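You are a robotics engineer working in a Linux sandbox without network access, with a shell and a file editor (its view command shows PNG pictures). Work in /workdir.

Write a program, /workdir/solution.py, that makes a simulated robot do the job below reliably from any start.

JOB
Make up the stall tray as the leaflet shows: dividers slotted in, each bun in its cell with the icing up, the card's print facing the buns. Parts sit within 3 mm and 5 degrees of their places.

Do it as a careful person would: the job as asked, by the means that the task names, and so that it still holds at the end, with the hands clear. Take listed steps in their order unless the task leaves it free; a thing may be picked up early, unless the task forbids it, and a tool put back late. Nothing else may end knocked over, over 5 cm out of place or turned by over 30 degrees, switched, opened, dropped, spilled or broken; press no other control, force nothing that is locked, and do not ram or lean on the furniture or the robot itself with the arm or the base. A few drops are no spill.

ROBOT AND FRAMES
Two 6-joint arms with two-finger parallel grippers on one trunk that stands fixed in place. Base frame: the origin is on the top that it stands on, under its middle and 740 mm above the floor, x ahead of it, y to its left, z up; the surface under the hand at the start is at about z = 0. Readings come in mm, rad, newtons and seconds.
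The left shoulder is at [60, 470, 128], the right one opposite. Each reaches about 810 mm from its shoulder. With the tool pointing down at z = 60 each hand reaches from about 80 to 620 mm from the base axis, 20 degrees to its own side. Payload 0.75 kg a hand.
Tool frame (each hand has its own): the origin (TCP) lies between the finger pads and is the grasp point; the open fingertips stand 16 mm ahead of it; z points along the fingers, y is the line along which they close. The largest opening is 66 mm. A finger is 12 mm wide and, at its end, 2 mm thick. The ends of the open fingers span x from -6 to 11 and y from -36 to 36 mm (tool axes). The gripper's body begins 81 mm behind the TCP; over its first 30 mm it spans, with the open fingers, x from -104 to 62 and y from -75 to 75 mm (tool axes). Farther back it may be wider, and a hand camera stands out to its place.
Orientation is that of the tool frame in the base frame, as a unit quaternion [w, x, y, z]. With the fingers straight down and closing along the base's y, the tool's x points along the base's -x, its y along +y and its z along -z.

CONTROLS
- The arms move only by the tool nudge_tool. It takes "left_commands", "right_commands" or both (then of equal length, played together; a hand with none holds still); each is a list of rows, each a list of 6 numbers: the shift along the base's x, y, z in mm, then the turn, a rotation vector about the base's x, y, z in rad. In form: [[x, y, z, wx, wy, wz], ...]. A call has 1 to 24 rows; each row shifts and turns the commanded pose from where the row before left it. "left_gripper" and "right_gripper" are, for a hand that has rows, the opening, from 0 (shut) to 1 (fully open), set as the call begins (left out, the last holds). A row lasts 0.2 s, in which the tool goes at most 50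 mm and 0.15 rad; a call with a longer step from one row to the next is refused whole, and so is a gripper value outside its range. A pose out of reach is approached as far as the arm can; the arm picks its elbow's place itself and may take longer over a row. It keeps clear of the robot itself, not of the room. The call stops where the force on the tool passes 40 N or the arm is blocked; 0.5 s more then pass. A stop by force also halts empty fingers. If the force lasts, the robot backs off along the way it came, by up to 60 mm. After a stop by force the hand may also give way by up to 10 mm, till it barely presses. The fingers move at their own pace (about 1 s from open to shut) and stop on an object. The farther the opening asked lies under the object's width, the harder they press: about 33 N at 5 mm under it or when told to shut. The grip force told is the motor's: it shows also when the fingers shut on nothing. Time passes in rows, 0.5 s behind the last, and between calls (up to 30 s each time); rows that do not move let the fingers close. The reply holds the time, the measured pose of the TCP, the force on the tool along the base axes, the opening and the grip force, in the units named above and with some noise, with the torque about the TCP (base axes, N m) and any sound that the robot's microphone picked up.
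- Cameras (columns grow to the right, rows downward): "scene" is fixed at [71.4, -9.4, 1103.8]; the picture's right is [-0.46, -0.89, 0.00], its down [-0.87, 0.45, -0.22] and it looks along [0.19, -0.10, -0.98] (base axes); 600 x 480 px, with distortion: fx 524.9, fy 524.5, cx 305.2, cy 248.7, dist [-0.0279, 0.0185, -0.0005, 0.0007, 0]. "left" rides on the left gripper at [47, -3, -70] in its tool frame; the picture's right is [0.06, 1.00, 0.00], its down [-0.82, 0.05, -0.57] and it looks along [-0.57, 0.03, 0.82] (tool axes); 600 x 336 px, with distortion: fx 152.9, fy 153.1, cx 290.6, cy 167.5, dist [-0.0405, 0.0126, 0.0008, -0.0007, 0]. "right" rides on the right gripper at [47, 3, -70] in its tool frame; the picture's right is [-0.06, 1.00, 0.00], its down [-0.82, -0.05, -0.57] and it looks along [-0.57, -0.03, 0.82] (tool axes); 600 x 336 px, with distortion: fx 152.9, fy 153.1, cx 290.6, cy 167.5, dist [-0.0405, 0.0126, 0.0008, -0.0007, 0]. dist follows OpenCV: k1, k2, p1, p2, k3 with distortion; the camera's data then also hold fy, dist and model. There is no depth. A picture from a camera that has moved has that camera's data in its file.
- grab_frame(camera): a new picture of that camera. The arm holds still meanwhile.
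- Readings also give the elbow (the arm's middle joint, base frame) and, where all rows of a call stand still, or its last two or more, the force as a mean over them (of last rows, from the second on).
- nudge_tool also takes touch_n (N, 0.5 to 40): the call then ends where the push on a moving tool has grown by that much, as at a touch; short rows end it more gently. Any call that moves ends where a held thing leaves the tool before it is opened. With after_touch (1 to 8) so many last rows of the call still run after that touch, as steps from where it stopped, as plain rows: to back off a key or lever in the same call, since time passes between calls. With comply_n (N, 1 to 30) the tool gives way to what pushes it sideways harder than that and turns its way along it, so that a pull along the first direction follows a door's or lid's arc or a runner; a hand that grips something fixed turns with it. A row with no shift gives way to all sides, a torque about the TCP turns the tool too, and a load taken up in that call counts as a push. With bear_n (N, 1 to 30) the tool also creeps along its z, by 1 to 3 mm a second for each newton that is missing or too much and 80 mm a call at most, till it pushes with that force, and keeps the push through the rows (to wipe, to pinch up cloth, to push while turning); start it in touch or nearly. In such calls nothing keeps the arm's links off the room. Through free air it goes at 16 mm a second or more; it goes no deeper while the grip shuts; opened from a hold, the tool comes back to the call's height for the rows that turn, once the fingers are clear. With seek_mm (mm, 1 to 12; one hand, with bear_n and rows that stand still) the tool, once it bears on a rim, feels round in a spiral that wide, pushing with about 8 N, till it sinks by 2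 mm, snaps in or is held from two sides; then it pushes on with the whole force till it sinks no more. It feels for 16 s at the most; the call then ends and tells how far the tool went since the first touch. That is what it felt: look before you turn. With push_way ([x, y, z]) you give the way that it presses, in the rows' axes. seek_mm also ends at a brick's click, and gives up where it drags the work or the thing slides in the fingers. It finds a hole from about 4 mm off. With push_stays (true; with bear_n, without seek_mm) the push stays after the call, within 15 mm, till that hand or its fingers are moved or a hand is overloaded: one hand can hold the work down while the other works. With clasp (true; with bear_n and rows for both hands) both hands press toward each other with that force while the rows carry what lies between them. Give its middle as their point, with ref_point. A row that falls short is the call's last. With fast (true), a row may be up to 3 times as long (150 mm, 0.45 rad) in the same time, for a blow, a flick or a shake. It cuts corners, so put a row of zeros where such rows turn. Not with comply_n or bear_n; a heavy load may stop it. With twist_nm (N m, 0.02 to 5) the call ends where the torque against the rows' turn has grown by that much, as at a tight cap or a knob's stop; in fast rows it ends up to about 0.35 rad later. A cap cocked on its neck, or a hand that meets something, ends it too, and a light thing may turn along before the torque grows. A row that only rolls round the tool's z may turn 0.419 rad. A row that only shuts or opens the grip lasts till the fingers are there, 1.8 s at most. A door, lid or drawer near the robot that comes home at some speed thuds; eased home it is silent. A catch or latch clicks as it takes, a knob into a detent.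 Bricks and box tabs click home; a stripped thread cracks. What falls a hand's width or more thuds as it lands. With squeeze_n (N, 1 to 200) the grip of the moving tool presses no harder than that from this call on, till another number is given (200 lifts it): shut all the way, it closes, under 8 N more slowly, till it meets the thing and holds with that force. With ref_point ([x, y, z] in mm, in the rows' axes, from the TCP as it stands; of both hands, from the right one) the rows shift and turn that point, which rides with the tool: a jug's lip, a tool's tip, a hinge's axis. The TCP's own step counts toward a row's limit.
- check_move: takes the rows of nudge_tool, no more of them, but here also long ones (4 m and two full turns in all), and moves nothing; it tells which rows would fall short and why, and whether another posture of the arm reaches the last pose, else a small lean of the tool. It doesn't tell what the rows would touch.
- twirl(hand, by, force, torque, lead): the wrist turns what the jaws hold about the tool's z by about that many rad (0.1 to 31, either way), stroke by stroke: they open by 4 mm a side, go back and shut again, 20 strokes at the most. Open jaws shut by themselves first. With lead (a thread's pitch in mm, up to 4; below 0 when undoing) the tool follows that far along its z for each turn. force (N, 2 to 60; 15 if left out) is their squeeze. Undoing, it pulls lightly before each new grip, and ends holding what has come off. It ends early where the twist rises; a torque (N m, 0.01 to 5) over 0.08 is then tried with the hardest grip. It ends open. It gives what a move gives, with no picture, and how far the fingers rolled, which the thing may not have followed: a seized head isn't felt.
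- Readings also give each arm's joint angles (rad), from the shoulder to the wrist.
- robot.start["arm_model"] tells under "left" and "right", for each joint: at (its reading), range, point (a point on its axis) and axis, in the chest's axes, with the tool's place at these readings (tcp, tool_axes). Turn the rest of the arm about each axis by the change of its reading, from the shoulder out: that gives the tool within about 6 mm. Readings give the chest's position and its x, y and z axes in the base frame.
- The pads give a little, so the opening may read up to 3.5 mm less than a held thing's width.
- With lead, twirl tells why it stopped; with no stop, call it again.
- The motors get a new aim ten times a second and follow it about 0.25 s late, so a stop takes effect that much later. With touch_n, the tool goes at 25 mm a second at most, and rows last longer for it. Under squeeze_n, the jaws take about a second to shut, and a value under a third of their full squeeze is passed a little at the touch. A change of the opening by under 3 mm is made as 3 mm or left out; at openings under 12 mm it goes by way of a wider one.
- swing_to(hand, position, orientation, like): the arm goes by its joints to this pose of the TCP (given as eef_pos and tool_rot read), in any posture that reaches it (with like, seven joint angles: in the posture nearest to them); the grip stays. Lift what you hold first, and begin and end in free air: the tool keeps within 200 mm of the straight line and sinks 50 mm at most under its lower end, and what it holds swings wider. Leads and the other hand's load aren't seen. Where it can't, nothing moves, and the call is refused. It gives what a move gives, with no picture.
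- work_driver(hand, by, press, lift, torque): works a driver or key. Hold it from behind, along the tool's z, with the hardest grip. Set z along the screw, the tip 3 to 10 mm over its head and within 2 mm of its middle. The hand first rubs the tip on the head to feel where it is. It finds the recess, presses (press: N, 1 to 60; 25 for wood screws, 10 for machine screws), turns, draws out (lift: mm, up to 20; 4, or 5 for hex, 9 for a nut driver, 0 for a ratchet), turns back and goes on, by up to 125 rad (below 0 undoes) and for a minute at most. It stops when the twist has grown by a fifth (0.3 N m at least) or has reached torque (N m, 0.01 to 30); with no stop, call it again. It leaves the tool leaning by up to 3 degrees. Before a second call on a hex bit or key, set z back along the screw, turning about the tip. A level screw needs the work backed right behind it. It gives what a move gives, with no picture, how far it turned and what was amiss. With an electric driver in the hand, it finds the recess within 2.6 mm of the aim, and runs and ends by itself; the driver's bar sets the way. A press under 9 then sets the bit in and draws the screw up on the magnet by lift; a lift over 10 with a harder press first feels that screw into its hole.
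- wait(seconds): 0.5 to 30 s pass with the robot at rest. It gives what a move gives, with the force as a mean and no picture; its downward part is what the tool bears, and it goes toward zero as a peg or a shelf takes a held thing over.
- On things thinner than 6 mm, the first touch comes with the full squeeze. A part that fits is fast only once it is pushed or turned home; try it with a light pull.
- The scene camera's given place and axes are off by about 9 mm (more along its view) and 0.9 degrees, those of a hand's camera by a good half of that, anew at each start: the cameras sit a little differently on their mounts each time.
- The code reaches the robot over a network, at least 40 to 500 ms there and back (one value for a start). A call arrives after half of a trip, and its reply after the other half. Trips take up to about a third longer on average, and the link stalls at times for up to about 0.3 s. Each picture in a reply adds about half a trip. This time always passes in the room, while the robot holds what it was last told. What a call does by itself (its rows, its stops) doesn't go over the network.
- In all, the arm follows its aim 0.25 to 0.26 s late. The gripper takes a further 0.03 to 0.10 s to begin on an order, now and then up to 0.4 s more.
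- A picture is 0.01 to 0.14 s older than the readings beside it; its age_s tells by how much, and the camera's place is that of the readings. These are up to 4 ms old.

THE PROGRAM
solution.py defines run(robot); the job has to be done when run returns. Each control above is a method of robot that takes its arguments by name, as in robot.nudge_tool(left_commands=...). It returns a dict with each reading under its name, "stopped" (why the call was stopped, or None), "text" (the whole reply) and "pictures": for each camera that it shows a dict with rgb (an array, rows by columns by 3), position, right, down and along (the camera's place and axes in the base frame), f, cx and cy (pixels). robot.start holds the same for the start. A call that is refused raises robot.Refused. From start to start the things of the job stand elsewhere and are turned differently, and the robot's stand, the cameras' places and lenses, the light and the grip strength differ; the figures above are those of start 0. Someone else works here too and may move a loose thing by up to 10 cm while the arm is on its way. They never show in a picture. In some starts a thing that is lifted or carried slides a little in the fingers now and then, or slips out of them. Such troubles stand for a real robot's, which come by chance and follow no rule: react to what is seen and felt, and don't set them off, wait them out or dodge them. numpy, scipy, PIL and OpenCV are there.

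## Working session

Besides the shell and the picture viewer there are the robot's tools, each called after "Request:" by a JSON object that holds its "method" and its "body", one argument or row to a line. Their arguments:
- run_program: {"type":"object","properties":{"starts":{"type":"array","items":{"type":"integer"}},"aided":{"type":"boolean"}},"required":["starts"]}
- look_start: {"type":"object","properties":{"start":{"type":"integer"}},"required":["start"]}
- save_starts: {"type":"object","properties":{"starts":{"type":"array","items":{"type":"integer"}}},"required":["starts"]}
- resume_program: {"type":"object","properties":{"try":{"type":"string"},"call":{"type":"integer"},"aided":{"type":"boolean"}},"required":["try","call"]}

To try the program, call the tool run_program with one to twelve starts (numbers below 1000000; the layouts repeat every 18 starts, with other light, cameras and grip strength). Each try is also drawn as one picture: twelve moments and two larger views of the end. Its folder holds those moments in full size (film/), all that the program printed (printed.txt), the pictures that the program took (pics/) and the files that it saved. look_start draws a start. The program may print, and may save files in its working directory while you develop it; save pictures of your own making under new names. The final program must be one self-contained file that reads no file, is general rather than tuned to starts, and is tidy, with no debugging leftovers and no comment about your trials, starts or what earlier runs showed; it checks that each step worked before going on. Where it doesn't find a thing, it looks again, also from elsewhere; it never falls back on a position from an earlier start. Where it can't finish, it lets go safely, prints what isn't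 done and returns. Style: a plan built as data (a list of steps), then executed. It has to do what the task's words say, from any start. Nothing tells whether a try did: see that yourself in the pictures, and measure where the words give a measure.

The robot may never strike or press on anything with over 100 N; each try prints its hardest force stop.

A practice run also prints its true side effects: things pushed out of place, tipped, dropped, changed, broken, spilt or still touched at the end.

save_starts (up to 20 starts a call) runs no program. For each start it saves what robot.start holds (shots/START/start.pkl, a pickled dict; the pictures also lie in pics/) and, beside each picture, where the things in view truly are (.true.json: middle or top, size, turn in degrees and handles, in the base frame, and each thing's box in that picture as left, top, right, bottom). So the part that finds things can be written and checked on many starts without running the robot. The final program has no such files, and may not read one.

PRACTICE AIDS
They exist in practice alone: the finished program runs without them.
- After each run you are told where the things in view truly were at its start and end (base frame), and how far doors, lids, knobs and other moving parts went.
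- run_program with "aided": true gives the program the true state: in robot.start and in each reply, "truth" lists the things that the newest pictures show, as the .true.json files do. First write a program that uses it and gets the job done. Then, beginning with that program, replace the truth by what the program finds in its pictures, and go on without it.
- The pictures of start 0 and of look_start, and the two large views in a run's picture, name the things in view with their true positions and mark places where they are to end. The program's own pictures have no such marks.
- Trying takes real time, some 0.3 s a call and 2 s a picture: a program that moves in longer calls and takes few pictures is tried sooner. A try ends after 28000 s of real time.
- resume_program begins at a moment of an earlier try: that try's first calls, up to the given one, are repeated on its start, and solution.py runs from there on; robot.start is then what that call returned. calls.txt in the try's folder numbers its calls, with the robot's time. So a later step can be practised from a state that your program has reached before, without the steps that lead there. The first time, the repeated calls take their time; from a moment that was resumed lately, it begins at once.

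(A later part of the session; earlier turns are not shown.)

```bash
cd /workdir; cat src/c_vision.py
```

```text
# ---------------------------------------------------------------- fitting shapes to pictures

WIDE = ((14, 6), (8, 3), (4, 1.5), (2.5, 0.7), (2, 0.45))
NEAR = ((6, 2.5), (3, 1.2), (2, 0.6), (2, 0.45))


class View:
    """A picture with its lens, the camera's pose as told, and a mask of what the robot does not hide."""

    def __init__(self, camera, picture):
        self.camera, self.image = camera, picture["rgb"].astype(np.float32)
        self.focal = np.array([picture["f"], picture.get("fy", picture["f"])])
        self.centre = np.array([picture["cx"], picture["cy"]])
        self.dist = np.array(picture.get("dist", np.zeros(5)), float)
        U, _, V = np.linalg.svd(np.array([picture["right"], picture["down"], picture["along"]]).T)
        self.told = pose(picture["position"], U @ V)
        self.free = np.ones(self.image.shape[:2], np.uint8)

    def project(self, P):
        z = np.maximum(P[..., 2], 1e-3)
        x, y = np.clip(P[..., 0] / z, -2.6, 2.6), np.clip(P[..., 1] / z, -2.6, 2.6)
        k1, k2, p1, p2, k3 = self.dist
        r2 = x * x + y * y
        g = 1 + r2 * (k1 + r2 * (k2 + r2 * k3))
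        return np.stack([x * g + 2 * p1 * x * y + p2 * (r2 + 2 * x * x),
                         y * g + 2 * p2 * x * y + p1 * (r2 + 2 * y * y)], -1) * self.focal + self.centre

    def shows(self, P):
        """Whether points, in the camera's frame, lie in the free part of the picture."""
        uv = np.round(self.project(P)).astype(int)
        seen = (P[..., 2] > 15) & (np.hypot(P[..., 0], P[..., 1]) < 1.9 * P[..., 2])
        seen &= ((uv > 2) & (uv < np.array(self.free.shape[::-1]) - 3)).all(-1)
        seen[seen] = self.free[uv[seen][:, 1], uv[seen][:, 0]] > 0
        return seen

    def hide(self, P, margin):
        """Masks out the convex hull of points in the camera's frame."""
        P = P[P[:, 2] > 3]
        if len(P) > 2:
            hull = cv2.convexHull(np.round(self.project(P)).astype(np.int32))
            cv2.fillConvexPoly(self.free, hull, 0)
            cv2.polylines(self.free, [hull], True, 0, 2 * margin + 1)

    def colours(self, uv):
        uv = uv.astype(np.float32)
        return cv2.remap(self.image, uv[..., 0], uv[..., 1], cv2.INTER_LINEAR, borderMode=cv2.BORDER_REPLICATE)

    def steps(self, shape, uv, normal, wanted, reach):
        """Offsets along the normals, and how strongly the shape's edge shows there (0 to 1)."""
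        s = np.arange(-reach - 2, reach + 2.1, 0.5)
        line, along = uv[:, None] + s[:, None] * normal[:, None], (normal @ [[0, -1], [1, 0]])[:, None]
        size, strength = shape.judge(sum(self.colours(line + k * along) for k in (-1, 0, 1)) / 3, wanted)
        a, b, c = size[:, :-2], size[:, 1:-1], size[:, 2:]
        peak = (b > a) & (b >= c) & (b > 0)
        return s[4:-4] + 0.25 * (c - a) / np.maximum(2 * b - a - c, 1e-6) * peak, strength[:, 1:-1] * peak


class Fit:
    """The pose T of a shape in a camera's frame, drawn from a guess onto the edges in the picture.

    doubt is the covariance of the guess and info what the picture tells, both in the shape's own frame;
    score (0 to 1) is how much of the outline was found."""

    def __init__(self, view, shape, guess, doubt, others=(), stages=WIDE, start=None):
        self.T = guess if start is None else start
        prior = np.linalg.inv(doubt)
        for reach, sigma in stages:
            self.points, normal, wanted, edge = shape.outline(view, self.T, others)
            self.count, self.score, self.info = len(edge), 0.0, np.zeros((6, 6))
            if self.count < 8:
                self.found = np.zeros(self.count)
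                return
            origin = view.project(apply(self.T, self.points))
            offset, strength = view.steps(shape, origin, normal, wanted, reach)
            crowd = 1 + np.bincount(edge)[edge] / 15
            for _ in range(6):
                P = apply(self.T, self.points)
                uv = view.project(P)
                G = np.stack([((view.project(P + 0.01 * e) - uv) * normal).sum(1) for e in self.T[:3, :3].T], 1) * 100
                J = np.c_[G, np.cross(self.points, G)]
                miss = offset - ((uv - origin) * normal).sum(1)[:, None]
                likely = strength * np.exp(-0.5 * (miss / sigma) ** 2)
                total = likely.sum(1)
                self.found = total / (total + 0.15)
                weighted = J.T * (self.found / sigma ** 2 / crowd)
                self.info = weighted @ J
                pull = weighted @ ((likely * miss).sum(1) / (total + 1e-9)) - prior @ untwist(inv(guess) @ self.T)
                self.T = self.T @ twist(np.linalg.solve(self.info + prior, pull))
            plain = np.clip(np.abs(wanted).max(1) / 0.4, 0.15, 1)
            self.score = float(self.found @ plain / plain.sum())


def best_fit(view, shape, guess, doubt, others=(), good=0.72):
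    """A fit from the guess and, if that is not good, from starts all over its doubt till a fair one comes again."""
    loose = 4 * doubt + spread(3, 3, 3, 0.02, 0.02, 0.02)
    best, again = Fit(view, shape, guess, loose, others, NEAR), 0
    starts = np.random.default_rng(0).normal(size=(24, 6)) @ np.linalg.cholesky(doubt).T * 1.3
    for start in [np.zeros(6), *starts]:
        if best.score > good - 0.05 * again:
            break
        fit = Fit(view, shape, guess, loose, others, WIDE, guess @ twist(start))
        same = np.linalg.norm(gap(fit.T, best.T)[:3]) < 1.5
        if fit.score > best.score and fit.count > 0.5 * best.count:
            best, again = fit, again * same
        again += same
    return best


class Strip:
    """A plate between the fingers, which their camera sees edge on: its corners show as steps along a thin strip."""

    STEP = 0.1 * DEG
    RAYS = np.arange(-850, 850) * STEP
    SEARCH = (((12, 8, 14 * DEG), (49, 17, 57), 4.0), ((1.5, 2, 1.2 * DEG), (31, 21, 25), 1.7))

    def __init__(self, view, shape, T):
        self.eye = inv(T)[:3, 3] * [1, 0, 1]
        self.corners = np.array([a for a, b in shape.edges if abs(a[1] - b[1]) > 1]) * [1, 0, 1]
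        self.open = shape.cast(self.eye, self.corners - self.eye)[0] > 0.995
        ways = np.c_[np.sin(self.RAYS), 0 * self.RAYS, -np.cos(self.RAYS)]
        depth = shape.cast(self.eye, ways)[0]
        hit = np.isfinite(depth)
        P = self.eye + ways * np.interp(self.RAYS, self.RAYS[hit], depth[hit])[:, None]
        P = apply(T, P + np.array([-0.4, 0, 0.4])[:, None, None] * shape.bounds[1, 1] * EY)
        colour = np.log(view.colours(view.project(P)).mean(0) + 12)
        tint = colour @ [[-1, 1], [2, -1], [-1, 0]]
        like = ramp(np.linalg.norm(tint - np.median(tint[hit], axis=0), axis=1), 0.2, 0.1)
        before, after = (np.roll(ndimage.uniform_filter1d(like, 11), shift) for shift in (11, -11))
        sharp, broad = (ndimage.gaussian_filter1d(colour, sigma, axis=0, order=1) for sigma in (2, 10))
        size = np.linalg.norm(sharp, axis=1) - np.linalg.norm(broad, axis=1)
        steps = ramp(size, 0.008, 0.04) * (size == ndimage.maximum_filter1d(size, 7))
        self.marks = steps * [150 * after * (1.3 - before), 150 * before * (1.3 - after),
                              20 + 40 * np.minimum(before, after)]

    def merit(self, moves, pad, blur):
        """The log odds of moves of the plate in its own plane: along x and z, and a turn about the pad."""
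        first, last, inner = np.log1p(blur * ndimage.gaussian_filter1d(self.marks, blur))
        x, _, z = (self.corners - pad).T[:, :, None]
        cos, sin = np.cos(moves[:, 2]), np.sin(moves[:, 2])
        angle = np.arctan2(cos * x + sin * z + moves[:, 0] + pad[0] - self.eye[0],
                           sin * x - cos * z - moves[:, 1] - pad[2] + self.eye[2])
        ray = np.clip(np.round((angle - self.RAYS[0]) / self.STEP).astype(int), 0, len(self.RAYS) - 1)
        low, high, ray = ray.min(0), ray.max(0), ray[self.open]
        return first[low] + last[high] + (inner[ray] * (ray > low + 8) * (ray < high - 8)).sum(0)

    def slide(self, pad, doubt):
        """How the plate has most likely slid and turned; mostly that is within the doubt, at times far more."""
        best = np.zeros(3)
        for reach, counts, blur in self.SEARCH:
            ticks = map(np.linspace, np.negative(reach), reach, counts)
            moves = best + np.stack(np.meshgrid(*ticks), -1).reshape(-1, 3)
            best = moves[np.argmax(self.merit(moves, pad, blur) - 1.5 * np.log1p(((moves / doubt) ** 2).sum(1) / 2))]
        return pose(pad + (best[0], 0, best[1]), rot(EY * best[2])) @ pose(-pad)


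class TopView:
    """A picture laid out on a level plane; shade is the log of its colours over the bare table's there."""

    STEP = 3.0
    XY = np.stack(np.meshgrid(np.arange(-60, 820, STEP), np.arange(-820, 900, STEP), indexing="ij"), -1)

    def __init__(self, view, eye, z):
        x, y = self.XY.transpose(2, 0, 1)
        P = apply(inv(eye), np.stack([x, y, np.full_like(x, z)], -1))
        self.seen, colour = view.shows(P), np.log(view.colours(view.project(P)) + 4)
        bench = self.seen & (x > 0) & (x < 480) & (np.abs(y) < 620) & (np.ptp(colour, axis=-1) < 0.3)
        bench &= colour.min(-1) > 3.6
        x, y = np.clip(x, 0, 520) / 300 - 1, np.clip(y, -620, 620) / 500
        terms = np.stack([x ** 0, x, y, x * x, x * y, y * y], -1)
        A, b = np.vstack([terms[bench], np.eye(6)[:1]])[::-7], np.vstack([colour[bench], np.log(TABLE_COLOUR)])[::-7]
        left = b - np.median(b, axis=0)
        for scale in (0.3, 0.15, 0.1, 0.06):
            weighted = A.T / (1 + (left ** 2).sum(1) / (3 * scale ** 2)) ** 2
            table = np.linalg.solve(weighted @ A + np.diag([0, 3, 3, 6, 6, 6]), weighted @ b)
            left = b - A @ table
        self.shade = colour - terms @ table

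    def peaks(self, marks, kernel, size, yaws, least, apart, most):
        """The poses at which a kernel, a function of x and y that reaches as far as size, meets the marks best."""
        n = int(size / self.STEP) + 1
        offsets = np.stack(np.meshgrid(*[np.arange(-n, n + 1) * self.STEP] * 2, indexing="ij"), -1)
        evidence, maps = np.where(self.seen, marks - 0.4, 0).astype(np.float32), []
        for yaw in yaws:
            weights = kernel(*(offsets @ rot(EZ * yaw)[:2, :2]).transpose(2, 0, 1)).astype(np.float32)
            best = np.maximum(0.6 * weights, -0.4 * weights).sum()
            maps.append(cv2.filter2D(evidence, -1, weights / best, borderType=cv2.BORDER_CONSTANT))
        merit, turn, poses = np.max(maps, 0), np.argmax(maps, 0), []
        while len(poses) < most and merit.max() > least:
            i, j = np.unravel_index(merit.argmax(), merit.shape)
            poses.append(flat(*self.XY[i, j], 0, yaws[turn[i, j]]))
            cv2.circle(merit, (int(j), int(i)), int(apart / self.STEP), -1.0, -1)
        return poses

    def wood(self):
        r, g, b = self.shade.transpose(2, 0, 1)
        return ramp(r - g, 0.08, 0.23) * ramp(r - b, 0.12, 0.32) * (r < 0.7)

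    def fixtures(self):
        """Poses of wooden rectangles of about the size of the tray and the stand."""
        def kernel(x, y):
            out = np.maximum(np.abs(x) - 152, np.abs(y) - 85)
            return np.select([out < -15, out < 0, out < 15], [0.5, 2.0, -2.0], 0)
        return self.peaks(self.wood(), kernel, 195, np.arange(0, 180, 3) * DEG, 0.15, 100, 3)

    def leaflets(self):
        """Poses of the feet of the white boards, with x pointing behind them."""
        def kernel(x, y):
            behind = np.select([np.abs(y) < 210, np.abs(y) < 240], [1.0, -1.0], 0) * ((x > 0) & (x < 45))
            return behind - 2.0 * ((x > -20) & (x <= 0) & (np.abs(y) < 210))
        white = cv2.morphologyEx(ramp(self.shade[..., :2].min(-1), 0.08, 0.25), cv2.MORPH_CLOSE, np.ones((9, 9)))
        return self.peaks(white, kernel, 250, np.arange(-40, 41, 2) * DEG, 0.3, 380, 2)

    def buns(self, shape):
        """Poses of round patches of a bun's icing and crust."""
        def kernel(x, y):
            return np.select([np.hypot(x, y) < r for r in (21, 30, 39)], [1.0, 0.0, -0.35], 0)
        icing, crust = likeness(self.shade, shape.icing, shape.slack), likeness(self.shade, CRUST, (1.0, 0.25, 0.7))
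        return self.peaks(icing + 0.5 * crust, kernel, 39, [0.0], 0.4, 45, 6)

    def bare(self):
        grey = (np.ptp(self.shade, axis=-1) < 0.14) & (self.shade.max(-1) < 0.22) & (self.shade.min(-1) > -0.6)
        return grey & self.seen
```

```bash
cd /workdir; cat src/d_arm.py src/e_bench.py
```

```text
# ---------------------------------------------------------------- the arms
# Joints: waist, shoulder, elbow, forearm roll, wrist, tool roll.

UPPER_ARM, FOREARM, HAND = (59.4, 0.0, 300.0), 300.0, 200.0
LOWEST = np.array([-2.9, -1.7, 0.55, -1.5, 0.2, -2.97])
HIGHEST = np.array([2.9, 1.15, 2.95, 1.5, 2.12, 2.97])
FULL_OPENING = 66.0
MOUNTS = {"left": twist([47.2051, -2.9418, -70.0181, -0.49, -0.461, 1.4597]),
          "right": twist([47.208, 2.6684, -70.0647, -0.4685, -0.4974, 1.5745])}
HOUSING = np.vstack([box_points(box, 22) for box in ((-40, 62, -75, 75, -125, -81), (-106, -40, -28, 28, -160, -81),
                                                     (-38, 38, -42, 42, -230, -125))])


def finger_points(opening):
    """Points on both fingers, in the tool frame."""
    z = np.array([16, 11, 5, -3, -12, -22, -32, -44, -58, -70, -80])
    back, front = np.interp(z, (-58, 16), (-30, -3)), np.interp(z, (-50, -28, 16), (27, 17, 9))
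    inner, outer = np.interp(z, (-55, 16), (7, 0)), np.interp(z, (-50, -28, 10, 16), (29, 21, 3.5, 2))
    P = np.vstack([np.c_[x, y + opening / 2, z] for x in np.linspace(back, front, 4) for y in (inner, outer)])
    return np.vstack([P, P * [1, -1, 1]])


def tool_pose(p, heading, lean=0.0):
    """The tool at p, pointing down and by lean toward the heading, its camera looking that way."""
    return pose(p, rot(EZ * heading) @ rot(EY * (np.pi - lean)))


class Arm:
    """One arm, in terms of its readings. Its soft joints are led by their sag and friction."""

    def __init__(self, robot, side):
        self.robot, self.side, self.mount = robot, side, MOUNTS[side]
        self.shoulder = np.add(robot.start["arm_model"][side]["point"][1], robot.start["chest position"])
        self.trim, self.aim = np.zeros((2, 6)), None
        self.read(robot.start)

    def links(self, q):
        """Poses of the elbow, the wrist and the tool."""
        elbow = pose(self.shoulder, rot(EZ * q[0]) @ rot(EY * q[1])) @ pose(UPPER_ARM, rot(EY * q[2]) @ rot(EZ * q[3]))
        wrist = elbow @ pose(EZ * FOREARM, rot(EY * q[4]) @ rot(EZ * q[5]))
        return elbow, wrist, wrist @ pose(EZ * HAND)

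    def forward(self, q):
        return self.links(q)[2]

    def inverse(self, T):
        x, y, z = T[:3, 3] - HAND * T[:3, 2] - self.shoulder
        upper, crook = np.linalg.norm(UPPER_ARM), np.arctan2(UPPER_ARM[0], UPPER_ARM[2])
        bend = np.arccos(np.clip((x * x + y * y + z * z - upper ** 2 - FOREARM ** 2) / (2 * upper * FOREARM), -1, 1))
        tip = np.arctan2(np.hypot(x, y), z) - np.arctan2(FOREARM * np.sin(bend), upper + FOREARM * np.cos(bend))
        waist = np.arctan2(y, x)
        M = (rot(EZ * waist) @ rot(EY * (tip + bend))).T @ T[:3, :3]
        return np.array([waist, tip - crook, bend + crook, np.arctan2(M[1, 2], M[0, 2]),
                         np.arccos(np.clip(M[2, 2], -1, 1)), np.arctan2(M[2, 1], -M[2, 0])])

    def read(self, reply):
        self.q = self.inverse(pose(reply[self.side + "_eef_pos"], quat_to_rot(reply[self.side + "_tool_rot"])))
        self.opening, self.angles = reply[self.side + "_opening"], list(reply[self.side + "_joint angles"])

    def lead(self, q, way):
        """The joint aim that has the arm at q while its joints run the given ways (-1 to 1)."""
        sag = np.array([0, -16 * np.sin(q[1] + 0.2) - 10 * np.sin(q[1] + q[2]), -8, 0, 0, 0])
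        friction = np.array([2, 11 + 0.38 * abs(sag[1]), 9, 4, 5, 2.5])
        return q + (sag + way * friction) / 1000 + self.trim[0] + way * self.trim[1]

    def take_charge(self):
        """Sets the aim to where the arm stands, for when it is not known where the aim lies."""
        self.aim = self.forward(self.lead(self.q, 0))
        w = rotvec(self.aim[:3, :3])
        half = np.linalg.norm(w) / 2
        self.read(self.robot.swing_to(hand=self.side, position=self.aim[:3, 3].tolist(), like=self.angles,
                                      orientation=[np.cos(half), *(unit(w) * np.sin(half))]))

    def send(self, aims, **options):
        """Runs the commanded pose through the aims."""
        rows = []
        for aim in aims:
            step = gap(aim, self.aim)
            parts = int(max(np.linalg.norm(step[:3]) / 48, np.linalg.norm(step[3:]) / 0.145)) + 1
            rows, self.aim = rows + [(step / parts).tolist()] * parts, aim
        for chunk in np.array_split(rows, (len(rows) + 23) // 24):
            reply = self.robot.nudge_tool(**{self.side + "_commands": chunk.tolist()}, **options)
            self.read(reply)
            reason = reply["stopped"] or next((key for key in reply if "out of reach" in key), None)
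            if reason:
                self.take_charge()
                raise Trouble(f"the {self.side} arm was stopped: {reason}")

    def follow(self, path, rest=True, **options):
        """Leads the joints along a path, a row for each point; at rest the lead is taken off so that they stay."""
        aims, way = [], np.zeros(6)
        for q, step in zip(path, np.diff(np.vstack([self.q, path]), axis=0)):
            way = np.clip(way + step / 0.0006, -1, 1)
            aims.append(self.forward(self.lead(q, way)))
        self.send(aims + ([aims[-1]] * 2 + [self.forward(self.lead(path[-1], 0))] if rest else []), **options)
        return way

    def reach(self, path, **options):
        """Follows a path through free air and learns from where the joints end."""
        way = self.follow(path, **options)
        short = np.clip(path[-1] - self.q, -0.008, 0.008) * (np.abs(way) == 1)
        self.trim = np.clip(self.trim + 0.3 * np.array([short, short * way]), -0.008, 0.008)

    def set_opening(self, opening, **options):
        self.send([self.aim], **{self.side + "_gripper": float(np.clip(opening / FULL_OPENING, 0, 1))}, **options)


class Belief:
    """A Kalman filter over the errors of both arms and the scene camera and the places of tray and stand.

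    An arm has six joint offsets, two joints' give under its weight, and the shift and turn of its hand."""

    SLOTS = {"left": np.r_[0:14], "right": np.r_[14:28], "scene": np.r_[28:34], "tray": np.r_[34:37],
             "stand": np.r_[37:40]}
    SCATTER = {"hand": spread(0.5, 0.5, 0.5, *[0.15 * DEG] * 3), "scene": spread(1.5, 1.5, 6, 0.02, 0.02, 0.3 * DEG)}

    def __init__(self, arms):
        arm = [*np.array([1.2, 1.5, 1.5, 2.5, 2, 2, 0.4, 0.4]) * DEG, 1, 1, 1, *[0.4 * DEG] * 3]
        self.arms, self.x = arms, np.zeros(40)
        self.P = spread(*arm, *arm, 6, 6, 9, *[0.6 * DEG] * 3, *[1.0] * 6)

    @staticmethod
    def _offsets(e, q):
        return e[:6] + [0, e[6] * np.sin(q[1] + 0.2), e[7] * np.sin(q[1] + q[2]), 0, 0, 0]

    def tool(self, arm, q=None, x=None):
        """Where the tool truly is at the readings q."""
        q, e = arm.q if q is None else q, (self.x if x is None else x)[self.SLOTS[arm.side]]
        return arm.forward(q + self._offsets(e, q)) @ twist(e[8:])

    def joints(self, arm, T):
        """The readings at which the tool truly is at T."""
        e = self.x[self.SLOTS[arm.side]]
        q = arm.inverse(T @ inv(twist(e[8:])))
        return q - self._offsets(e, q - e[:6])

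    def eye(self, view, x=None):
        if view.camera == "scene":
            return view.told @ twist((self.x if x is None else x)[self.SLOTS["scene"]])
        arm = self.arms[view.camera]
        return self.tool(arm, arm.inverse(view.told @ inv(MOUNTS[arm.side])), x) @ arm.mount

    def place(self, name, x=None):
        px, py, yaw = (self.x if x is None else x)[self.SLOTS[name]]
        return flat(px, py, 0, yaw)

    def put(self, name, T):
        i = self.SLOTS[name]
        self.x[i], self.P[i], self.P[:, i] = (T[0, 3], T[1, 3], yaw_of(T)), 0, 0
        self.loosen(name, 25, 4 * DEG)

    def loosen(self, name, shift, turn):
        i = self.SLOTS[name]
        self.P[np.ix_(i, i)] += spread(shift, shift, turn)

    def _linear(self, view, name, x, around):
        """How the thing's pose in the camera differs from around, and how that changes with the state."""
        def miss(x):
            return untwist(inv(self.eye(view, x) @ around) @ self.place(name, x))
        base, J = miss(x), np.zeros((6, len(x)))
        for i in np.r_[self.SLOTS[view.camera], self.SLOTS[name]]:
            J[:, i] = (miss(x + 1e-5 * np.eye(len(x))[i]) - base) / 1e-5
        return base, J

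    def scatter(self, view):
        return self.SCATTER["scene" if view.camera == "scene" else "hand"]

    def expect(self, view, name):
        """The pose in which the camera should see the thing, and its covariance."""
        guess = inv(self.eye(view)) @ self.place(name)
        J = self._linear(view, name, self.x, guess)[1]
        return guess, J @ self.P @ J.T + self.scatter(view)

    def learn(self, view, name, fit):
        """Takes in a fit. Gives the thing's pose as this picture has it, which holds best close to this posture."""
        noise = np.linalg.inv(fit.info + 1e-6 * np.eye(6)) + self.scatter(view)
        guess, doubt = self.expect(view, name)
        miss = untwist(inv(guess) @ fit.T)
        if miss @ np.linalg.solve(doubt + noise, miss) > 25:
            self.loosen(name, 25, 4 * DEG)
        x = self.x
        for _ in range(4):
            miss, J = self._linear(view, name, x, fit.T)
            gain = np.linalg.solve(J @ self.P @ J.T + noise, J @ self.P).T
            x = self.x + gain @ (J @ (x - self.x) - miss)
        keep = np.eye(len(x)) - gain @ J
        self.x, self.P = x, keep @ self.P @ keep.T + gain @ noise @ gain.T
        guess = inv(self.eye(view)) @ self.place(name)
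        pull = fit.info @ untwist(inv(guess) @ fit.T)
        return self.place(name) @ twist(np.linalg.solve(fit.info + np.linalg.inv(self.scatter(view)), pull))


def paced(arm, corners, speed):
    """Joint rows along straight joint moves between the corners, eased in and out; speed in mm a row."""
    fine = np.vstack([corners[:1], *(np.linspace(a, b, 7)[1:] for a, b in zip(corners[:-1], corners[1:]))])
    poses = [arm.forward(q) for q in fine]
    steps = np.array([gap(b, a) for a, b in zip(poses[:-1], poses[1:])])
    rows = np.r_[0, np.cumsum(np.maximum(np.linalg.norm(steps[:, :3], axis=1),
                                         300 * np.linalg.norm(steps[:, 3:], axis=1)) / speed + 1e-6)]
    pace = np.r_[0.4, 0.8, np.ones(max(int(np.ceil(rows[-1] - 2.3)), 0)), 0.7, 0.3, 0.1]
    when = np.cumsum(pace) / pace.sum() * rows[-1]
    return np.array([np.interp(when, rows, joint) for joint in fine.T]).T


# ---------------------------------------------------------------- what stands where

POLE = Solid([(-50, 50, -50, 50, 0, 90), (-100, 25, -25, 25, 0, 600)], [], [TABLE_COLOUR] * 6)
PLINTH = Solid([(-200, 105, -105, 105, 0, 22), (-70, 70, -70, 70, 0, 170)], [], [TABLE_COLOUR] * 6)
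BOARD = Solid([(-4, 170, -214, 214, -12, 302)], [], [TABLE_COLOUR] * 6)
CLUTTER_HEIGHT = 100.0
BUN_DOUBT = spread(8, 8, 3, 0.001, 0.001, 0.001)
BALL = np.array([[x, y, z] for x in (-1, 0, 1) for y in (-1, 0, 1) for z in (-1, 0, 1)], float)


class Part:
    """A loose thing: what it is on (table, stand, tray or a hand; "lost" if that is not known) and its pose there."""

    def __init__(self, name, shape, on, at):
        self.name, self.shape, self.on, self.at, self.gripped_at = name, shape, on, at, None
        self.hull = shape.skin[::37] if isinstance(shape, Dome) else box_points(shape.bounds.T, 12)


class Bench:
    """The robot's picture of the work table, kept up from its cameras."""

    def __init__(self, robot):
        self.robot, self.arms = robot, {side: Arm(robot, side) for side in MOUNTS}
        self.belief, self.found, self.leaflets = Belief(self.arms), set(), []
        self.parts = [Part("long divider", LONG, "stand", flat(0, 60, 6)), Part("card", CARD, "stand", flat(90, -19.5, 6))]
        self.parts += [Part("short divider", SHORT, "stand", flat(-70, y, 6)) for y in (20, -20, -60)]
        self.parts += [Part(name, shape, "lost", None) for name, shape in BUNS.items() for _ in range(2)]
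        self.charted, self.to_clutter = np.zeros(TopView.XY.shape[:2], bool), None

    def frame(self, name):
        if name in self.arms:
            return self.belief.tool(self.arms[name])
        return np.eye(4) if name == "table" else self.belief.place(name)

    def where(self, part):
        return self.frame(part.on) @ part.at

    def on(self, name):
        return [part for part in self.parts if part.on == name]

    def load(self, arm):
        return [apply(part.at, part.hull) for part in self.on(arm.side)]

    def bodies(self, but=()):
        """The kit as placed shapes, but for the given parts and all that is on the given carriers."""
        fixtures = [(shape, self.frame(name)) for name, shape in (("tray", TRAY), ("stand", STAND))
                    if name in self.found and name not in but]
        carriers = [name for name in ("table", *self.found, *self.arms) if name not in but]
        return fixtures + [(part.shape, self.where(part)) for part in self.parts
                           if part.on in carriers and part not in but]

    def limbs(self, arm):
        """Sets of points whose hulls cover the arm."""
        elbow, wrist, _ = arm.links(arm.q)
        joints, tool = [arm.shoulder * [1, 1, 0], arm.shoulder, elbow[:3, 3], wrist[:3, 3]], self.frame(arm.side)
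        return ([np.vstack([a + 55 * unit(BALL), b + 55 * unit(BALL)]) for a, b in zip(joints[:-1], joints[1:])]
                + [apply(tool, HOUSING), apply(tool, finger_points(arm.opening))])

    def look(self, camera):
        view = View(camera, self.robot.grab_frame(camera=camera)["pictures"][camera])
        if camera in self.arms:
            self.arms[camera].q = self.arms[camera].inverse(view.told @ inv(MOUNTS[camera]))
        self.mask(view)
        return view

    def mask(self, view):
        view.free[:] = 1
        back = inv(self.belief.eye(view))
        for arm in self.arms.values():
            if arm.side == view.camera:
                for hull in Fingers(arm.opening).hulls:
                    view.hide(apply(inv(arm.mount), hull), 2)
            else:
                for limb in self.limbs(arm):
                    view.hide(apply(back, limb), 3)

    def find_fingers(self, view):
        """Learns how the camera sits on its hand from the fingers in its picture; tells whether they were found."""
        arm, told = self.arms[view.camera], inv(MOUNTS[view.camera])
        view.free[:], carry = 1, adjoint(inv(told))
        doubt, fingers = carry @ spread(3, 3, 6, *[0.35 * DEG] * 3) @ carry.T, Fingers(arm.opening)
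        fit = max((Fit(view, fingers, told, doubt, (), WIDE, pose((x, 0, z)) @ told)
                   for x in (-6, -2, 2, 6) for z in (-12, -6, 0, 6, 12)), key=lambda fit: fit.score)
        if fit.score > 0.66:
            arm.mount = inv(fit.T)
        self.mask(view)
        return fit.score > 0.66

    def fixture(self, name):
        plates, buns = ([(part.shape, part.at) for part in self.on(name) if isinstance(part.shape, kind)]
                        for kind in (Solid, Dome))
        return Group([(TRAY if name == "tray" else STAND, np.eye(4)), *plates], buns)

    def others(self, view, but):
        back = inv(self.belief.eye(view))
        return [(shape, back @ T) for shape, T in self.bodies(but)]

    def sight(self, view, name):
        """The pose of the tray or stand as the picture has it, or None where it is not seen near its place."""
        fit = best_fit(view, self.fixture(name), *self.belief.expect(view, name), self.others(view, [name]))
        return self.belief.learn(view, name, fit) if fit.score > 0.5 and fit.count > 120 else None

    def search(self, view, name):
        """Looks for the tray or stand all over the picture; tells whether it was found."""
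        eye, fits = self.belief.eye(view), []
        for spot in TopView(view, eye, 18).fixtures():
            rivals = {(other, turn): Fit(view, self.fixture(other), inv(eye) @ spot @ flat(0, 0, 0, turn) @ flat(0, y),
                                         spread(12, 12, 8, 0.04, 0.04, 0.06))
                      for other, y in (("tray", -8), ("stand", 0)) for turn in (0, np.pi)}
            first, second = sorted(rivals, key=lambda key: -rivals[key].score)[:2]
            if first[0] == name and rivals[first].score > max(0.55, rivals[second].score + 0.04):
                fits.append(rivals[first])
        fits = [fit for fit in fits if fit.count > 120]
        if fits:
            self.belief.put(name, eye @ max(fits, key=lambda fit: fit.score).T)
            self.found.add(name)
        return bool(fits) and self.sight(view, name) is not None

    def find_leaflets(self, view):
        eye = self.belief.eye(view)
        for foot in TopView(view, eye, 0).leaflets():
            guess = inv(eye) @ foot @ LEAFLET_LEAN
            fit = best_fit(view, LEAFLET, guess, spread(10, 25, 5, 0.005, 0.01, 0.03), self.others(view, []))
            if fit.score > 0.7 and fit.count > 120:
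                T = eye @ fit.T
                self.leaflets = [old for old in self.leaflets if np.linalg.norm(gap(old, T)[:3]) > 250] + [T]

    def find_print(self, view):
        """Turns the card on the stand round, in thought, if its print proves to be on the other face."""
        for card in (part for part in self.on("stand") if part.shape is CARD and "stand" in self.found):
            T = inv(self.belief.eye(view)) @ self.where(card)
            P, facing = apply(T, [[x, 0, z] for x in range(-20, 21, 5) for z in range(30, 61, 5)]), inv(T)[:3, 3]
            if view.shows(P).all() and abs(unit(facing)[1]) > 0.25:
                _, green, blue = view.colours(view.project(P)[None])[0].T + 4
                if (np.median(green / blue) > 1.6) != (facing[1] < 0):
                    card.at = card.at @ flat(0, 0, 0, np.pi)

    def find_buns(self, view):
        """Brings the places of the loose buns up to date from all that the picture shows of them."""
        eye = self.belief.eye(view)
        top, boards = TopView(view, eye, 28), [(LEAFLET, inv(eye) @ T) for T in self.leaflets]
        for name, shape in BUNS.items():
            loose = [part for part in self.parts if part.name == name and part.on in ("table", "lost")]
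            known = [self.where(part)[:2, 3] for part in self.parts
                     if isinstance(part.shape, Dome) and part not in loose and part.on != "lost"]
            others, pairs = self.others(view, loose) + boards, []
            for spot in top.buns(shape) if loose else ():
                fit = Fit(view, shape, inv(eye) @ raised(spot, shape.HALF_HEIGHT), BUN_DOUBT, others, NEAR)
                T = pose((eye @ fit.T)[:3, 3])
                if fit.score > 0.52 and fit.count > 25 and all(np.linalg.norm(T[:2, 3] - xy) > 35 for xy in known):
                    pairs += [(140 - fit.score if part.on == "lost" else np.linalg.norm(gap(T, part.at)[:2]), part, T)
                              for part in loose]
            while pairs and min(pair[0] for pair in pairs) < 140:
                _, part, T = min(pairs, key=lambda pair: pair[0])
                part.on, part.at = "table", T
                pairs = [pair for pair in pairs if pair[1] is not part and pair[2] is not T]

    def chart(self, view):
        """Notes where the table is bare or bears the kit; on all the rest something may stand."""
        self.charted |= TopView(view, self.belief.eye(view), 0).bare()
        ground = np.dstack([TopView.XY, np.zeros(self.charted.shape)])
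        for shape, T in self.bodies(self.arms):
            self.charted |= box_distance(apply(inv(T), ground), *shape.bounds) < 40
        clutter = ndimage.binary_opening(~self.charted, np.ones((5, 5)))
        self.to_clutter = ndimage.distance_transform_edt(~clutter) * TopView.STEP

    def leeway(self, P):
        """Distance of points from where unknown things may stand."""
        cells = (P[:, :2] - TopView.XY[0, 0]).T / TopView.STEP
        aside = 0 if self.to_clutter is None else ndimage.map_coordinates(self.to_clutter, cells, order=0)
        return np.hypot(aside, np.maximum(P[:, 2] - CLUTTER_HEIGHT, 0)) - np.maximum(CLUTTER_HEIGHT - P[:, 2], 0) * (aside == 0)

    def clearance(self, P, but=(), floor=True):
        """Distance of points from the table and all that stands on it."""
        fixed = [(POLE, np.eye(4))] + [(PLINTH, flat(*arm.shoulder[:2])) for arm in self.arms.values()]
        room = P[:, 2].copy() if floor else np.full(len(P), np.inf)
        for shape, T in self.bodies(but) + fixed + [(BOARD, T) for T in self.leaflets]:
            Q = apply(inv(T), P)
            rough = box_distance(Q, *shape.bounds)
            near = rough < 15
            rough[near] = shape.distance(Q[near])
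            room = np.minimum(room, rough)
        return room

    def flesh(self, arm, q, opening, load):
        """Points on the forearm, the hand and its load, and how far the arm reaches out around each."""
        hand = np.vstack([HOUSING, finger_points(opening), *load])
        forearm = np.linspace(*[T[:3, 3] for T in arm.links(q)[:2]], 8)
        girth = np.r_[np.full(8, 45), np.full(len(HOUSING), 8), np.zeros(len(hand) - len(HOUSING))]
        return np.vstack([forearm, apply(self.belief.tool(arm, q), hand)]), girth

    def room(self, arm, postures, opening, load=(), but=(), wary=False):
        """How much room the arm and its load (sets of points in the tool frame) have in each of the postures.

        Wary, it also counts on unknown things, and on a bun anywhere on the table."""
        points, girths = zip(*(self.flesh(arm, q, opening, load) for q in postures))
        P = np.vstack(points)
        room = self.clearance(P, [*but, *self.arms])
        if wary:
            room = np.min([room, self.leeway(P), P[:, 2] - 2 * Dome.HALF_HEIGHT + 8], axis=0)
        return (room.reshape(len(postures), -1) - girths[0]).min(1)

    def apart(self, arm, postures, opening, other, other_q, other_opening, load=()):
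        """How much room the arm has in each of the postures beside the other arm."""
        P, girth = self.flesh(other, other_q, other_opening, self.load(other) if other_q is other.q else ())
        tree, room = spatial.cKDTree(P), []
        for q in postures:
            Q, own = self.flesh(arm, q, opening, load)
            distance, nearest = tree.query(Q, distance_upper_bound=130)
            room.append((np.minimum(distance, 130) - own - np.r_[girth, 0][nearest]).min())
        return np.array(room)
```

```bash
cd /workdir; cat src/f_motion.py src/g_plates.py
```

```text
# ---------------------------------------------------------------- getting about

BRISK, STEADY, GENTLE = 40.0, 14.0, 5.0
MARGIN = 20.0
# Spots that a hand looks at in search of things: x, and y toward the hand's own side.
LOOKOUTS = ((340, 170), (260, 0), (400, 330), (380, -50), (300, 560), (120, 240), (560, 330), (480, 600), (130, 680))


def within(q, spare=0.0):
    return bool(np.all((q > LOWEST + spare) & (q < HIGHEST - spare)))


class Mover(Bench):
    """Moves the hands about the bench, in true poses."""

    def other(self, arm):
        return next(other for other in self.arms.values() if other is not arm)

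    def strain(self, arm, T, opening, but=(), above=45.0):
        """How awkward it is to bring the tool down to T: infinite where it is out of reach or there is no room."""
        postures = [self.belief.joints(arm, raised(T, height)) for height in (0, above)]
        if not all(within(q, 0.04) for q in postures):
            return np.inf
        room, q = self.room(arm, postures, opening, (), but).min(), postures[1]
        if room < 0:
            return np.inf
        return max(6 - room, 0) / 4 + 4 * max(0.9 - q[2], 0) + 4 * max(q[2] - 2.6, 0) + abs(q[3]) + 0.05 * abs(q[5])

    def route(self, arm, goal, opening):
        """The corners of a short way with room all along, out of a web of postures above and nearer the shoulder."""
        start, load, other = arm.q, self.load(arm), self.other(arm)

        def room(postures):
            return np.minimum(self.room(arm, postures, opening, load, wary=True),
                              self.apart(arm, postures, opening, other, other.q, other.opening, load))

        def distance(a, b):
            return np.linalg.norm((a - b) * [400, 400, 400, 150, 200, 150], axis=-1)

        def clear(postures):
            need = np.min([slack + 0.2 * distance(postures, q) for q, slack in zip((start, goal), ends)], 0)
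            return room(postures) > np.minimum(need, MARGIN) - 2

        def passable(a, b):
            return clear(np.linspace(a, b, int(distance(a, b) / 25) + 3)[1:-1]).all()

        ends, nodes = room([start, goal]), []
        if passable(start, goal):
            return np.array([start, goal])
        for swing, roll in np.ndindex(3, 3):
            T = arm.forward(start + (goal - start) * np.r_[[swing] * 5, roll] / 2)
            outward = unit((T[:3, 3] - arm.shoulder) * [1, 1, 0])
            nodes += [arm.inverse(moved(T, lift * EZ - pull * outward))
                      for lift in (0, 25, 55, 100, 180) for pull in (0, 70, 160)]
        nodes = np.array([q for q in nodes if within(q)] + [start])
        nodes = np.vstack([start, goal, nodes[clear(nodes)]])
        cost, passed = distance(nodes[:, None], nodes[None]) + 30, set()
        cost[0, 1] = cost[1, 0] = 0
        for _ in range(250):
            before = csgraph.dijkstra(cost, indices=1, return_predecessors=True)[1]
            if before[0] < 0:
                break
            way = [0]
            while way[-1] != 1:
                way.append(before[way[-1]])
            for a, b in zip(way[:-1], way[1:]):
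                if (a, b) not in passed and not passable(nodes[a], nodes[b]):
                    cost[a, b] = cost[b, a] = 0
                    break
                passed.add((a, b))
            else:
                return nodes[way]
        raise Trouble(f"the {arm.side} arm finds no free way")

    def travel(self, arm, T, opening=None):
        """Takes the tool to T round all that is known to stand about; an empty hand goes to the opening meanwhile."""
        goal = self.belief.joints(arm, T)
        if not within(goal):
            raise Trouble(f"the {arm.side} arm does not reach there")
        options = {} if opening is None else {arm.side + "_gripper": opening / FULL_OPENING}
        arm.reach(paced(arm, self.route(arm, goal, max(arm.opening, opening or 0)), BRISK), **options)

    def line(self, arm, T, speed):
        """Joint rows that take the tool straight to T."""
        here = self.frame(arm.side)
        step = gap(T, here)
        shares = np.linspace(0, 1, int(np.linalg.norm(step[:3]) / 20) + 2)[1:]
        corners = np.array([arm.q, *(self.belief.joints(arm, moved(here, share * step)) for share in shares)])
        if not within(corners[-1], -0.06):
            raise Trouble(f"the {arm.side} arm does not reach there")
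        return paced(arm, corners, speed)

    def glide(self, arm, T, speed=STEADY):
        arm.reach(self.line(arm, T, speed))

    def settle(self, arm, T, point, slack):
        """Glides to T again and again till a point of the tool is within the slack, sideways and in height."""
        for _ in range(6):
            off = apply(self.frame(arm.side), point) - apply(T, point)
            if np.hypot(*off[:2]) < slack[0] and abs(off[2]) < slack[1]:
                break
            self.glide(arm, T, GENTLE)

    def rise(self, arm, height, speed=STEADY):
        self.glide(arm, raised(self.frame(arm.side), height), speed)

    def aside(self, arm):
        """The pose in which an arm waits at its own side: folded and high, or level and low with a load."""
        spot, load = arm.shoulder * [1, 1, 0] + 190 * EX, self.load(arm)
        for height in range(90, 290, 20) if load else ():
            T = tool_pose(spot + (70, 0, height), 0)
            if self.room(arm, [self.belief.joints(arm, T)], arm.opening, load, wary=True)[0] > MARGIN:
                return T
        return tool_pose(spot + 290 * EZ, 0)

    def park(self, arm):
        if np.linalg.norm(gap(self.frame(arm.side), self.aside(arm))[:3]) > 60:
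            self.travel(arm, self.aside(arm))

    def withdraw(self):
        """From wherever the arms are: up, in toward the shoulders and round to the sides."""
        for arm in self.arms.values():
            arm.take_charge()
            here, parked = arm.forward(arm.q), arm.inverse(self.aside(arm))
            up = arm.inverse(raised(here, np.clip(290 - here[2, 3], 0, 70)))
            corners = [arm.q, up if within(up, -0.15) else arm.q, np.r_[arm.q[0], parked[1:5], arm.q[5]], parked]
            arm.reach(paced(arm, np.array(corners), BRISK))

    def overlook(self, arm, x, y, height=230.0):
        """A picture from an empty hand that stands high and back from a spot on the table and looks at it."""
        way = np.array([x, y, 0]) - arm.shoulder * [1, 1, 0]
        span = np.linalg.norm(way)
        for reach in np.arange(np.clip(span - 110, 190, 480), 180, -40):
            lean = np.clip(np.arctan2(span - reach + 50, height + 70) - 15 * DEG, -10 * DEG, 35 * DEG)
            T = tool_pose(arm.shoulder * [1, 1, 0] + reach * unit(way) + height * EZ, np.arctan2(way[1], way[0]), lean)
            q = self.belief.joints(arm, T)
            if within(q) and self.room(arm, [q], FULL_OPENING)[0] > MARGIN:
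                self.travel(arm, T, FULL_OPENING)
                break
        return self.look(arm.side)

    def find_fixtures(self, view):
        """Sights the tray and the stand, searching for each that is not at its place; gives those that were seen."""
        return {name for name in ("tray", "stand")
                if name in self.found and self.sight(view, name) is not None or self.search(view, name)}

    def get_bearings(self):
        """Finds the tray, the stand and the leaflets, and learns how cameras and arms are off."""
        self.withdraw()
        views = [self.look("scene")]
        self.find_fixtures(views[0])
        self.find_leaflets(views[0])
        for arm in self.arms.values():
            side, fingers_found = np.sign(arm.shoulder[1]), False
            for x, y in LOOKOUTS[:4]:
                view = self.overlook(arm, x, side * y)
                fingers_found = fingers_found or self.find_fingers(view)
                if fingers_found:
                    views.append(view)
                    if ("stand" if side > 0 else "tray") in self.find_fixtures(view):
                        break
            if not fingers_found:
                raise Trouble(f"the {arm.side} camera does not show its fingers")
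            self.park(arm)
        if len(self.found) < 2:
            raise Trouble("the tray or the stand was not found")
        self.find_leaflets(views[0])
        for view in views:
            self.find_print(view)
            self.find_buns(view)
            self.chart(view)


# ---------------------------------------------------------------- dividers and card

TIP = np.array([3.0, 0.0, 16.0])
PLATE_OPENING = 24.0
# How deep the fingertips go over the top edge, and where along the plate they may hold it, each with the least lean
# (degrees) at which the camera then sees enough of an end or a notch to set the plate in.
HOLDS = {LONG: (13, {-40: -30, 40: -30, -95: 90, 95: 90}), SHORT: (13, {-30: 10, -60: -30, 30: 90, 60: 90}),
         CARD: (18, {-14: -30, -29: 90, 14: 90, 29: 90})}
CARRIED, JOLTED = np.array([[1.0, 1.2, 0.7 * DEG], [1.5, 2.0, 3 * DEG]])
PINCH_DOUBT = spread(0.01, 0.5, 0.01, 0.5 * DEG, 0.01 * DEG, 0.6 * DEG)
STAND_DOUBT = spread(1.5, 1, 0.3, 0.3 * DEG, 0.1 * DEG, 0.6 * DEG)
AIR_DOUBT = spread(3, 3, 2, 1 * DEG, 1 * DEG, 1.5 * DEG)
SEAT_DOUBT = spread(1, 0.4, 3, 0.5 * DEG, 2 * DEG, 0.3 * DEG)
# A stance is a plate's pose against its seat: its shift toward the end nearer the fingers, how far that end and the
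# other are aside, and their heights. The near end goes into its slot first, slides to the slot's end, the far end
# follows, and then both sink. Each stage is a list of stances, with the rows to take to each and how it sways there.
DEPTH = RIM - FLOOR
POISED = np.array([-2.2, 0, 0, DEPTH + 4, DEPTH + 18])
STAGES = (
    [((-2.2, 0, 0, DEPTH - 7, DEPTH + 8), 16, (0, 1, 0, 0, 0))],
    [((1.8, 0, 0, DEPTH - 7, DEPTH + 4), 7, (0, 0, 0, 0, 0)), ((1.8, 0, 0, DEPTH - 9, DEPTH - 6), 16, (0, 0, 1.3, 0, 0))],
    [((0.3, 0, 0, 6, 6), 10, (1, 0, 0, 0, 0)), ((0, 0, 0, -3, -3), 10, (0.7, 0.4, 0.4, 0, 0))],
)


def holds(arm, part):
    """Whether the opening is that of fingers shut on the part."""
    width = np.ptp(part.shape.bounds[:, 1])
    return max(width - 8, 0.3 * width) < arm.opening < 1.1 * width + 2


def tool_for(shape, G, stance):
    """The pose of the tool, in a seat's frame, that gives a plate held in the grip G a stance."""
    along, near_y, far_y, near_z, far_z = stance
    way, length = np.sign(G[0, 3]), 2 * shape.bounds[1, 0]
    return twist([way * along, (near_y + far_y) / 2, (near_z + far_z) / 2,
                  0, way * (far_z - near_z) / length, way * (near_y - far_y) / length]) @ G


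def plate_grips(shape):
    """Poses of the tool in a plate's frame, each with its cost and whether it serves to set the plate in."""
    depth, offsets = HOLDS[shape]
    for offset, way, lean in itertools.product(offsets, (1, -1), (0, 10, -10, 20, -20, 30, -30, 40)):
        G = tool_pose((way * offset, 0, shape.bounds[1, 2] - depth), np.arccos(way), lean * DEG) @ pose(-TIP)
        yield abs(lean) / 30 + abs(offset) / shape.bounds[1, 0] * 1.2, G, lean >= offsets[offset]


class PlateHandler(Mover):
    """Takes dividers and the card from the stand and slots them into the tray."""

    def plan_plate(self, part, seats):
        """The hand and grip to take the plate, those to set it in, the seat, and where the hands meet if they must."""
        here, grips, takes, sets = self.where(part), list(plate_grips(part.shape)), [], []
        if part.on in self.arms:
            takes, grips = [(0.0, self.arms[part.on], len(grips))], grips + [(0.0, inv(part.at), True)]
        for arm in self.arms.values():
            for i, (cost, G, setting) in enumerate(grips):
                if part.on not in self.arms:
                    takes.append((cost + self.strain(arm, here @ G, PLATE_OPENING, [part]), arm, i))
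                for seat in seats if setting else ():
                    goal = self.frame("tray") @ seat
                    if within(self.belief.joints(arm, goal @ tool_for(part.shape, G, POISED))):
                        sets.append((cost + self.strain(arm, goal @ G, 14, [part]), arm, i, seat))
        takes, sets = ([option for option in options if option[0] < np.inf] for options in (takes, sets))
        pairs = [(take[0] + put[0] + (0 if take[1] is put[1] else 3), take, put) for take in takes for put in sets
                 if take[1] is not put[1] or take[2] == put[2]]
        tried = 0
        for _, (_, giver, i), (_, setter, j, seat) in sorted(pairs, key=lambda pair: pair[0]):
            first, second = grips[i][1], grips[j][1]
            if giver is setter:
                return giver, first, setter, second, seat, None
            if tried < 30 and self.hands_fit(first, second):
                tried, meeting = tried + 1, self.meeting(part, giver, first, setter, second)
                if meeting is not None:
                    return giver, first, setter, second, seat, meeting
        raise Trouble(f"no grip takes the {part.name} to its place")

    @staticmethod
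    def hands_fit(first, second):
        tips = [finger_points(opening) for opening in (0, PLATE_OPENING, 1.5 * PLATE_OPENING)]
        a, b = (apply(G, np.vstack([HOUSING, *tips])) for G in (first, second))
        return spatial.cKDTree(a).query(b, distance_upper_bound=24)[0].min() > 24

    def meeting(self, part, giver, first, taker, second):
        """A pose of the plate, low over the table, at which both hands reach their grips with ease."""
        options = []
        for x, y, z in itertools.product((180, 250, 320), (-70, 0, 70), (60, 110)):
            for yaw in np.arange(0, 360, 30) * DEG:
                T = flat(x, y, z, yaw)
                a, b = self.belief.joints(giver, T @ first), self.belief.joints(taker, T @ second)
                if within(a, 0.15) and within(b, 0.15):
                    options.append((abs(a[3]) + abs(b[3]) - min(a[2], b[2], 1.2) + z / 100, T, a, b))
        for _, T, a, b in sorted(options, key=lambda option: option[0])[:25]:
            if (self.room(giver, [a], PLATE_OPENING, [apply(inv(first), part.hull)], [part])[0] > MARGIN
                    and self.room(taker, [b], PLATE_OPENING, (), [part])[0] > MARGIN
                    and self.apart(giver, [a], 5, taker, b, PLATE_OPENING)[0] > 8):
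                return T
        return None

    def spot_plate(self, view, part, near, doubt):
        """The pose of a plate that is close to the pose near, or None where the picture does not show it there."""
        eye = self.belief.eye(view)
        fit = Fit(view, part.shape, inv(eye) @ near, doubt, self.others(view, [part]), NEAR)
        if fit.score < 0.45:
            fit = best_fit(view, part.shape, inv(eye) @ near, doubt, self.others(view, [part]))
        return eye @ fit.T if fit.score > 0.45 and fit.count > 25 else None

    def track(self, view, part, doubt):
        """Brings the pose of a plate in the fingers up to date."""
        arm = self.arms[part.on]
        T = Fit(view, part.shape, inv(arm.mount) @ part.gripped_at, PINCH_DOUBT, None, NEAR[1:]).T
        slide = Strip(view, part.shape, T).slide(apply(inv(part.gripped_at), TIP - 7 * EZ) * [1, 0, 1], doubt)
        T = Fit(view, part.shape, inv(arm.mount) @ part.gripped_at @ slide, PINCH_DOUBT, None, NEAR[1:]).T
        part.at = arm.mount @ T
        if np.linalg.norm(untwist(slide) / [2.5, 1, 3, 1, 1.5 * DEG, 1]) > 1:
            part.gripped_at = part.gripped_at @ slide

    def pinch(self, arm, part, T):
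        """Shuts the fingers on the plate, which is at T."""
        arm.set_opening(0, squeeze_n=200)
        if not holds(arm, part):
            arm.set_opening(PLATE_OPENING)
            raise Trouble(f"the fingers did not shut on the {part.name}")
        at = inv(self.frame(arm.side)) @ T
        square = rot(np.cross(at[:3, 1], EY * np.sign(at[1, 1])))
        at = pose(TIP, square) @ pose(-TIP) @ at
        part.on = arm.side
        part.at = part.gripped_at = moved(at, -EY * at[1, 3])

    def grasp_plate(self, arm, part, G):
        """Brings the open fingers down over the plate by sight and shuts them."""
        depth, fixed = HOLDS[part.shape][0], part.on in self.found
        self.travel(arm, raised(self.where(part) @ G, depth + 45), PLATE_OPENING)
        for height in (depth + 10, 0):
            view = self.look(arm.side)
            carrier = self.sight(view, part.on) if fixed else self.frame(part.on)
            T = None if carrier is None else self.spot_plate(view, part, carrier @ part.at, STAND_DOUBT if fixed else AIR_DOUBT)
            if T is None:
                raise Trouble(f"the {part.name} is not where it was")
            self.glide(arm, raised(T @ G, height), STEADY if height else GENTLE)
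        self.pinch(arm, part, T)

    def take_plate(self, arm, part, G):
        doubt = CARRIED if part.on == "stand" else JOLTED
        self.park(self.other(arm))
        self.grasp_plate(arm, part, G)
        self.rise(arm, 42, GENTLE)
        self.track(self.look(arm.side), part, doubt)

    def hand_over(self, part, taker, G, meeting):
        giver = self.arms[part.on]
        self.park(taker)
        self.travel(giver, meeting @ inv(part.at))
        self.track(self.look(giver.side), part, CARRIED)
        self.grasp_plate(taker, part, G)
        giver.set_opening(PLATE_OPENING)
        self.glide(giver, self.frame(giver.side) @ pose(-40 * EZ))
        self.park(giver)
        self.track(self.look(taker.side), part, JOLTED)

    def stance(self, part, goal):
        way = int(np.sign(inv(part.at)[0, 3]))
        ends = np.outer([way, -way], part.shape.bounds[1] * EX)
        near, far = apply(inv(goal) @ self.where(part), ends) - ends
        return np.array([way * (near[0] + far[0]) / 2, near[1], far[1], near[2], far[2]])

    def see_tray(self, view):
        tray = self.sight(view, "tray")
        if tray is None:
            raise Trouble("the tray is not where it was")
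        return tray

    def sway(self, arm, part, goal, stage, size):
        """Leads the plate through a stage, swaying by that size so that it finds its slots."""
        stances = [self.stance(part, goal)]
        for stance, rows, sway in stage:
            t = np.arange(1, rows + 1)
            swing = size * np.sin(0.9 * t) * np.minimum((rows - t) / 3, 1)
            stances += list(stances[-1] + np.outer(np.minimum(1.3 * t / rows, 1), stance - stances[-1])
                            + np.outer(swing, sway))
        poses = [goal @ tool_for(part.shape, inv(part.at), stance) for stance in stances[1:]]
        arm.follow(np.array([self.belief.joints(arm, T) for T in poses]))
        self.belief.loosen("tray", 2, 0.5 * DEG)

    def lower(self, arm, part, seat):
        """Works the plate into its slots, choosing each stage by what the hand's camera shows."""
        tries = np.zeros(len(STAGES))
        for _ in range(12):
            view = self.look(arm.side)
            self.track(view, part, JOLTED if tries.any() else CARRIED)
            goal = self.see_tray(view) @ seat
            along, aside, _, near, far = self.stance(part, goal)
            if tries[2] and max(near, far) < 5.5:
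                return
            stage = 0 if near > DEPTH - 3.5 or abs(aside) > 2.5 or along < -5 else 1 if far > DEPTH - 3 else 2
            if tries[stage] == 3:
                break
            if stage == 0:
                poised = goal @ tool_for(part.shape, inv(part.at), POISED)
                if near > DEPTH + 9:
                    self.glide(arm, poised, GENTLE)
                    continue
                end = apply(part.at, np.sign(inv(part.at)[0, 3]) * part.shape.bounds[1] * EX)
                self.settle(arm, poised, end, (0.9, 3))
            tries[stage] += 1
            self.sway(arm, part, goal, STAGES[stage], 0.2 + 0.7 * tries[stage])
        raise Trouble(f"the {part.name} does not go into its slots")

    def check_plate(self, arm, part, seat):
        """Looks from beside the plate whether it sits in its seat."""
        here, across = self.frame(arm.side), (self.frame("tray") @ seat)[:3, 1]
        sides = [moved(here, way * 45 * across + 25 * EZ) for way in (1, -1)]
        self.travel(arm, min([*sides, raised(here, 25)], key=lambda T: min(self.strain(arm, T, arm.opening, above=0), 9)
                             + 4 * (T[0, 3] == here[0, 3])))
        view, part.on = self.look(arm.side), "lost"
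        tray = self.see_tray(view)
        T = self.spot_plate(view, part, tray @ seat, SEAT_DOUBT)
        if T is None:
            raise Trouble(f"the {part.name} is not seen in the tray")
        part.on, part.at = "tray", inv(tray) @ T
        ends = np.outer(part.shape.bounds[:, 0], EX)
        if np.any(np.abs(apply(inv(seat) @ part.at, ends) - ends) > (3, 2.5, 5)):
            raise Trouble(f"the {part.name} does not sit in its slots")
        part.at = seat

    def slot_in(self, part, place):
        """The whole step for a divider or the card."""
        seats = [place] if part.shape is CARD else [place, place @ flat(0, 0, 0, np.pi)]
        giver, first, arm, second, seat, meeting = self.plan_plate(part, seats)
        if part.on not in self.arms:
            self.take_plate(giver, part, first)
        if meeting is not None:
            self.hand_over(part, arm, second, meeting)
        self.travel(arm, raised(self.frame("tray") @ seat, DEPTH + 25) @ inv(part.at))
        self.lower(arm, part, seat)
        arm.set_opening(14)
        part.on, part.at = "tray", seat
        self.rise(arm, HOLDS[part.shape][0] + 22)
        self.check_plate(arm, part, seat)
```

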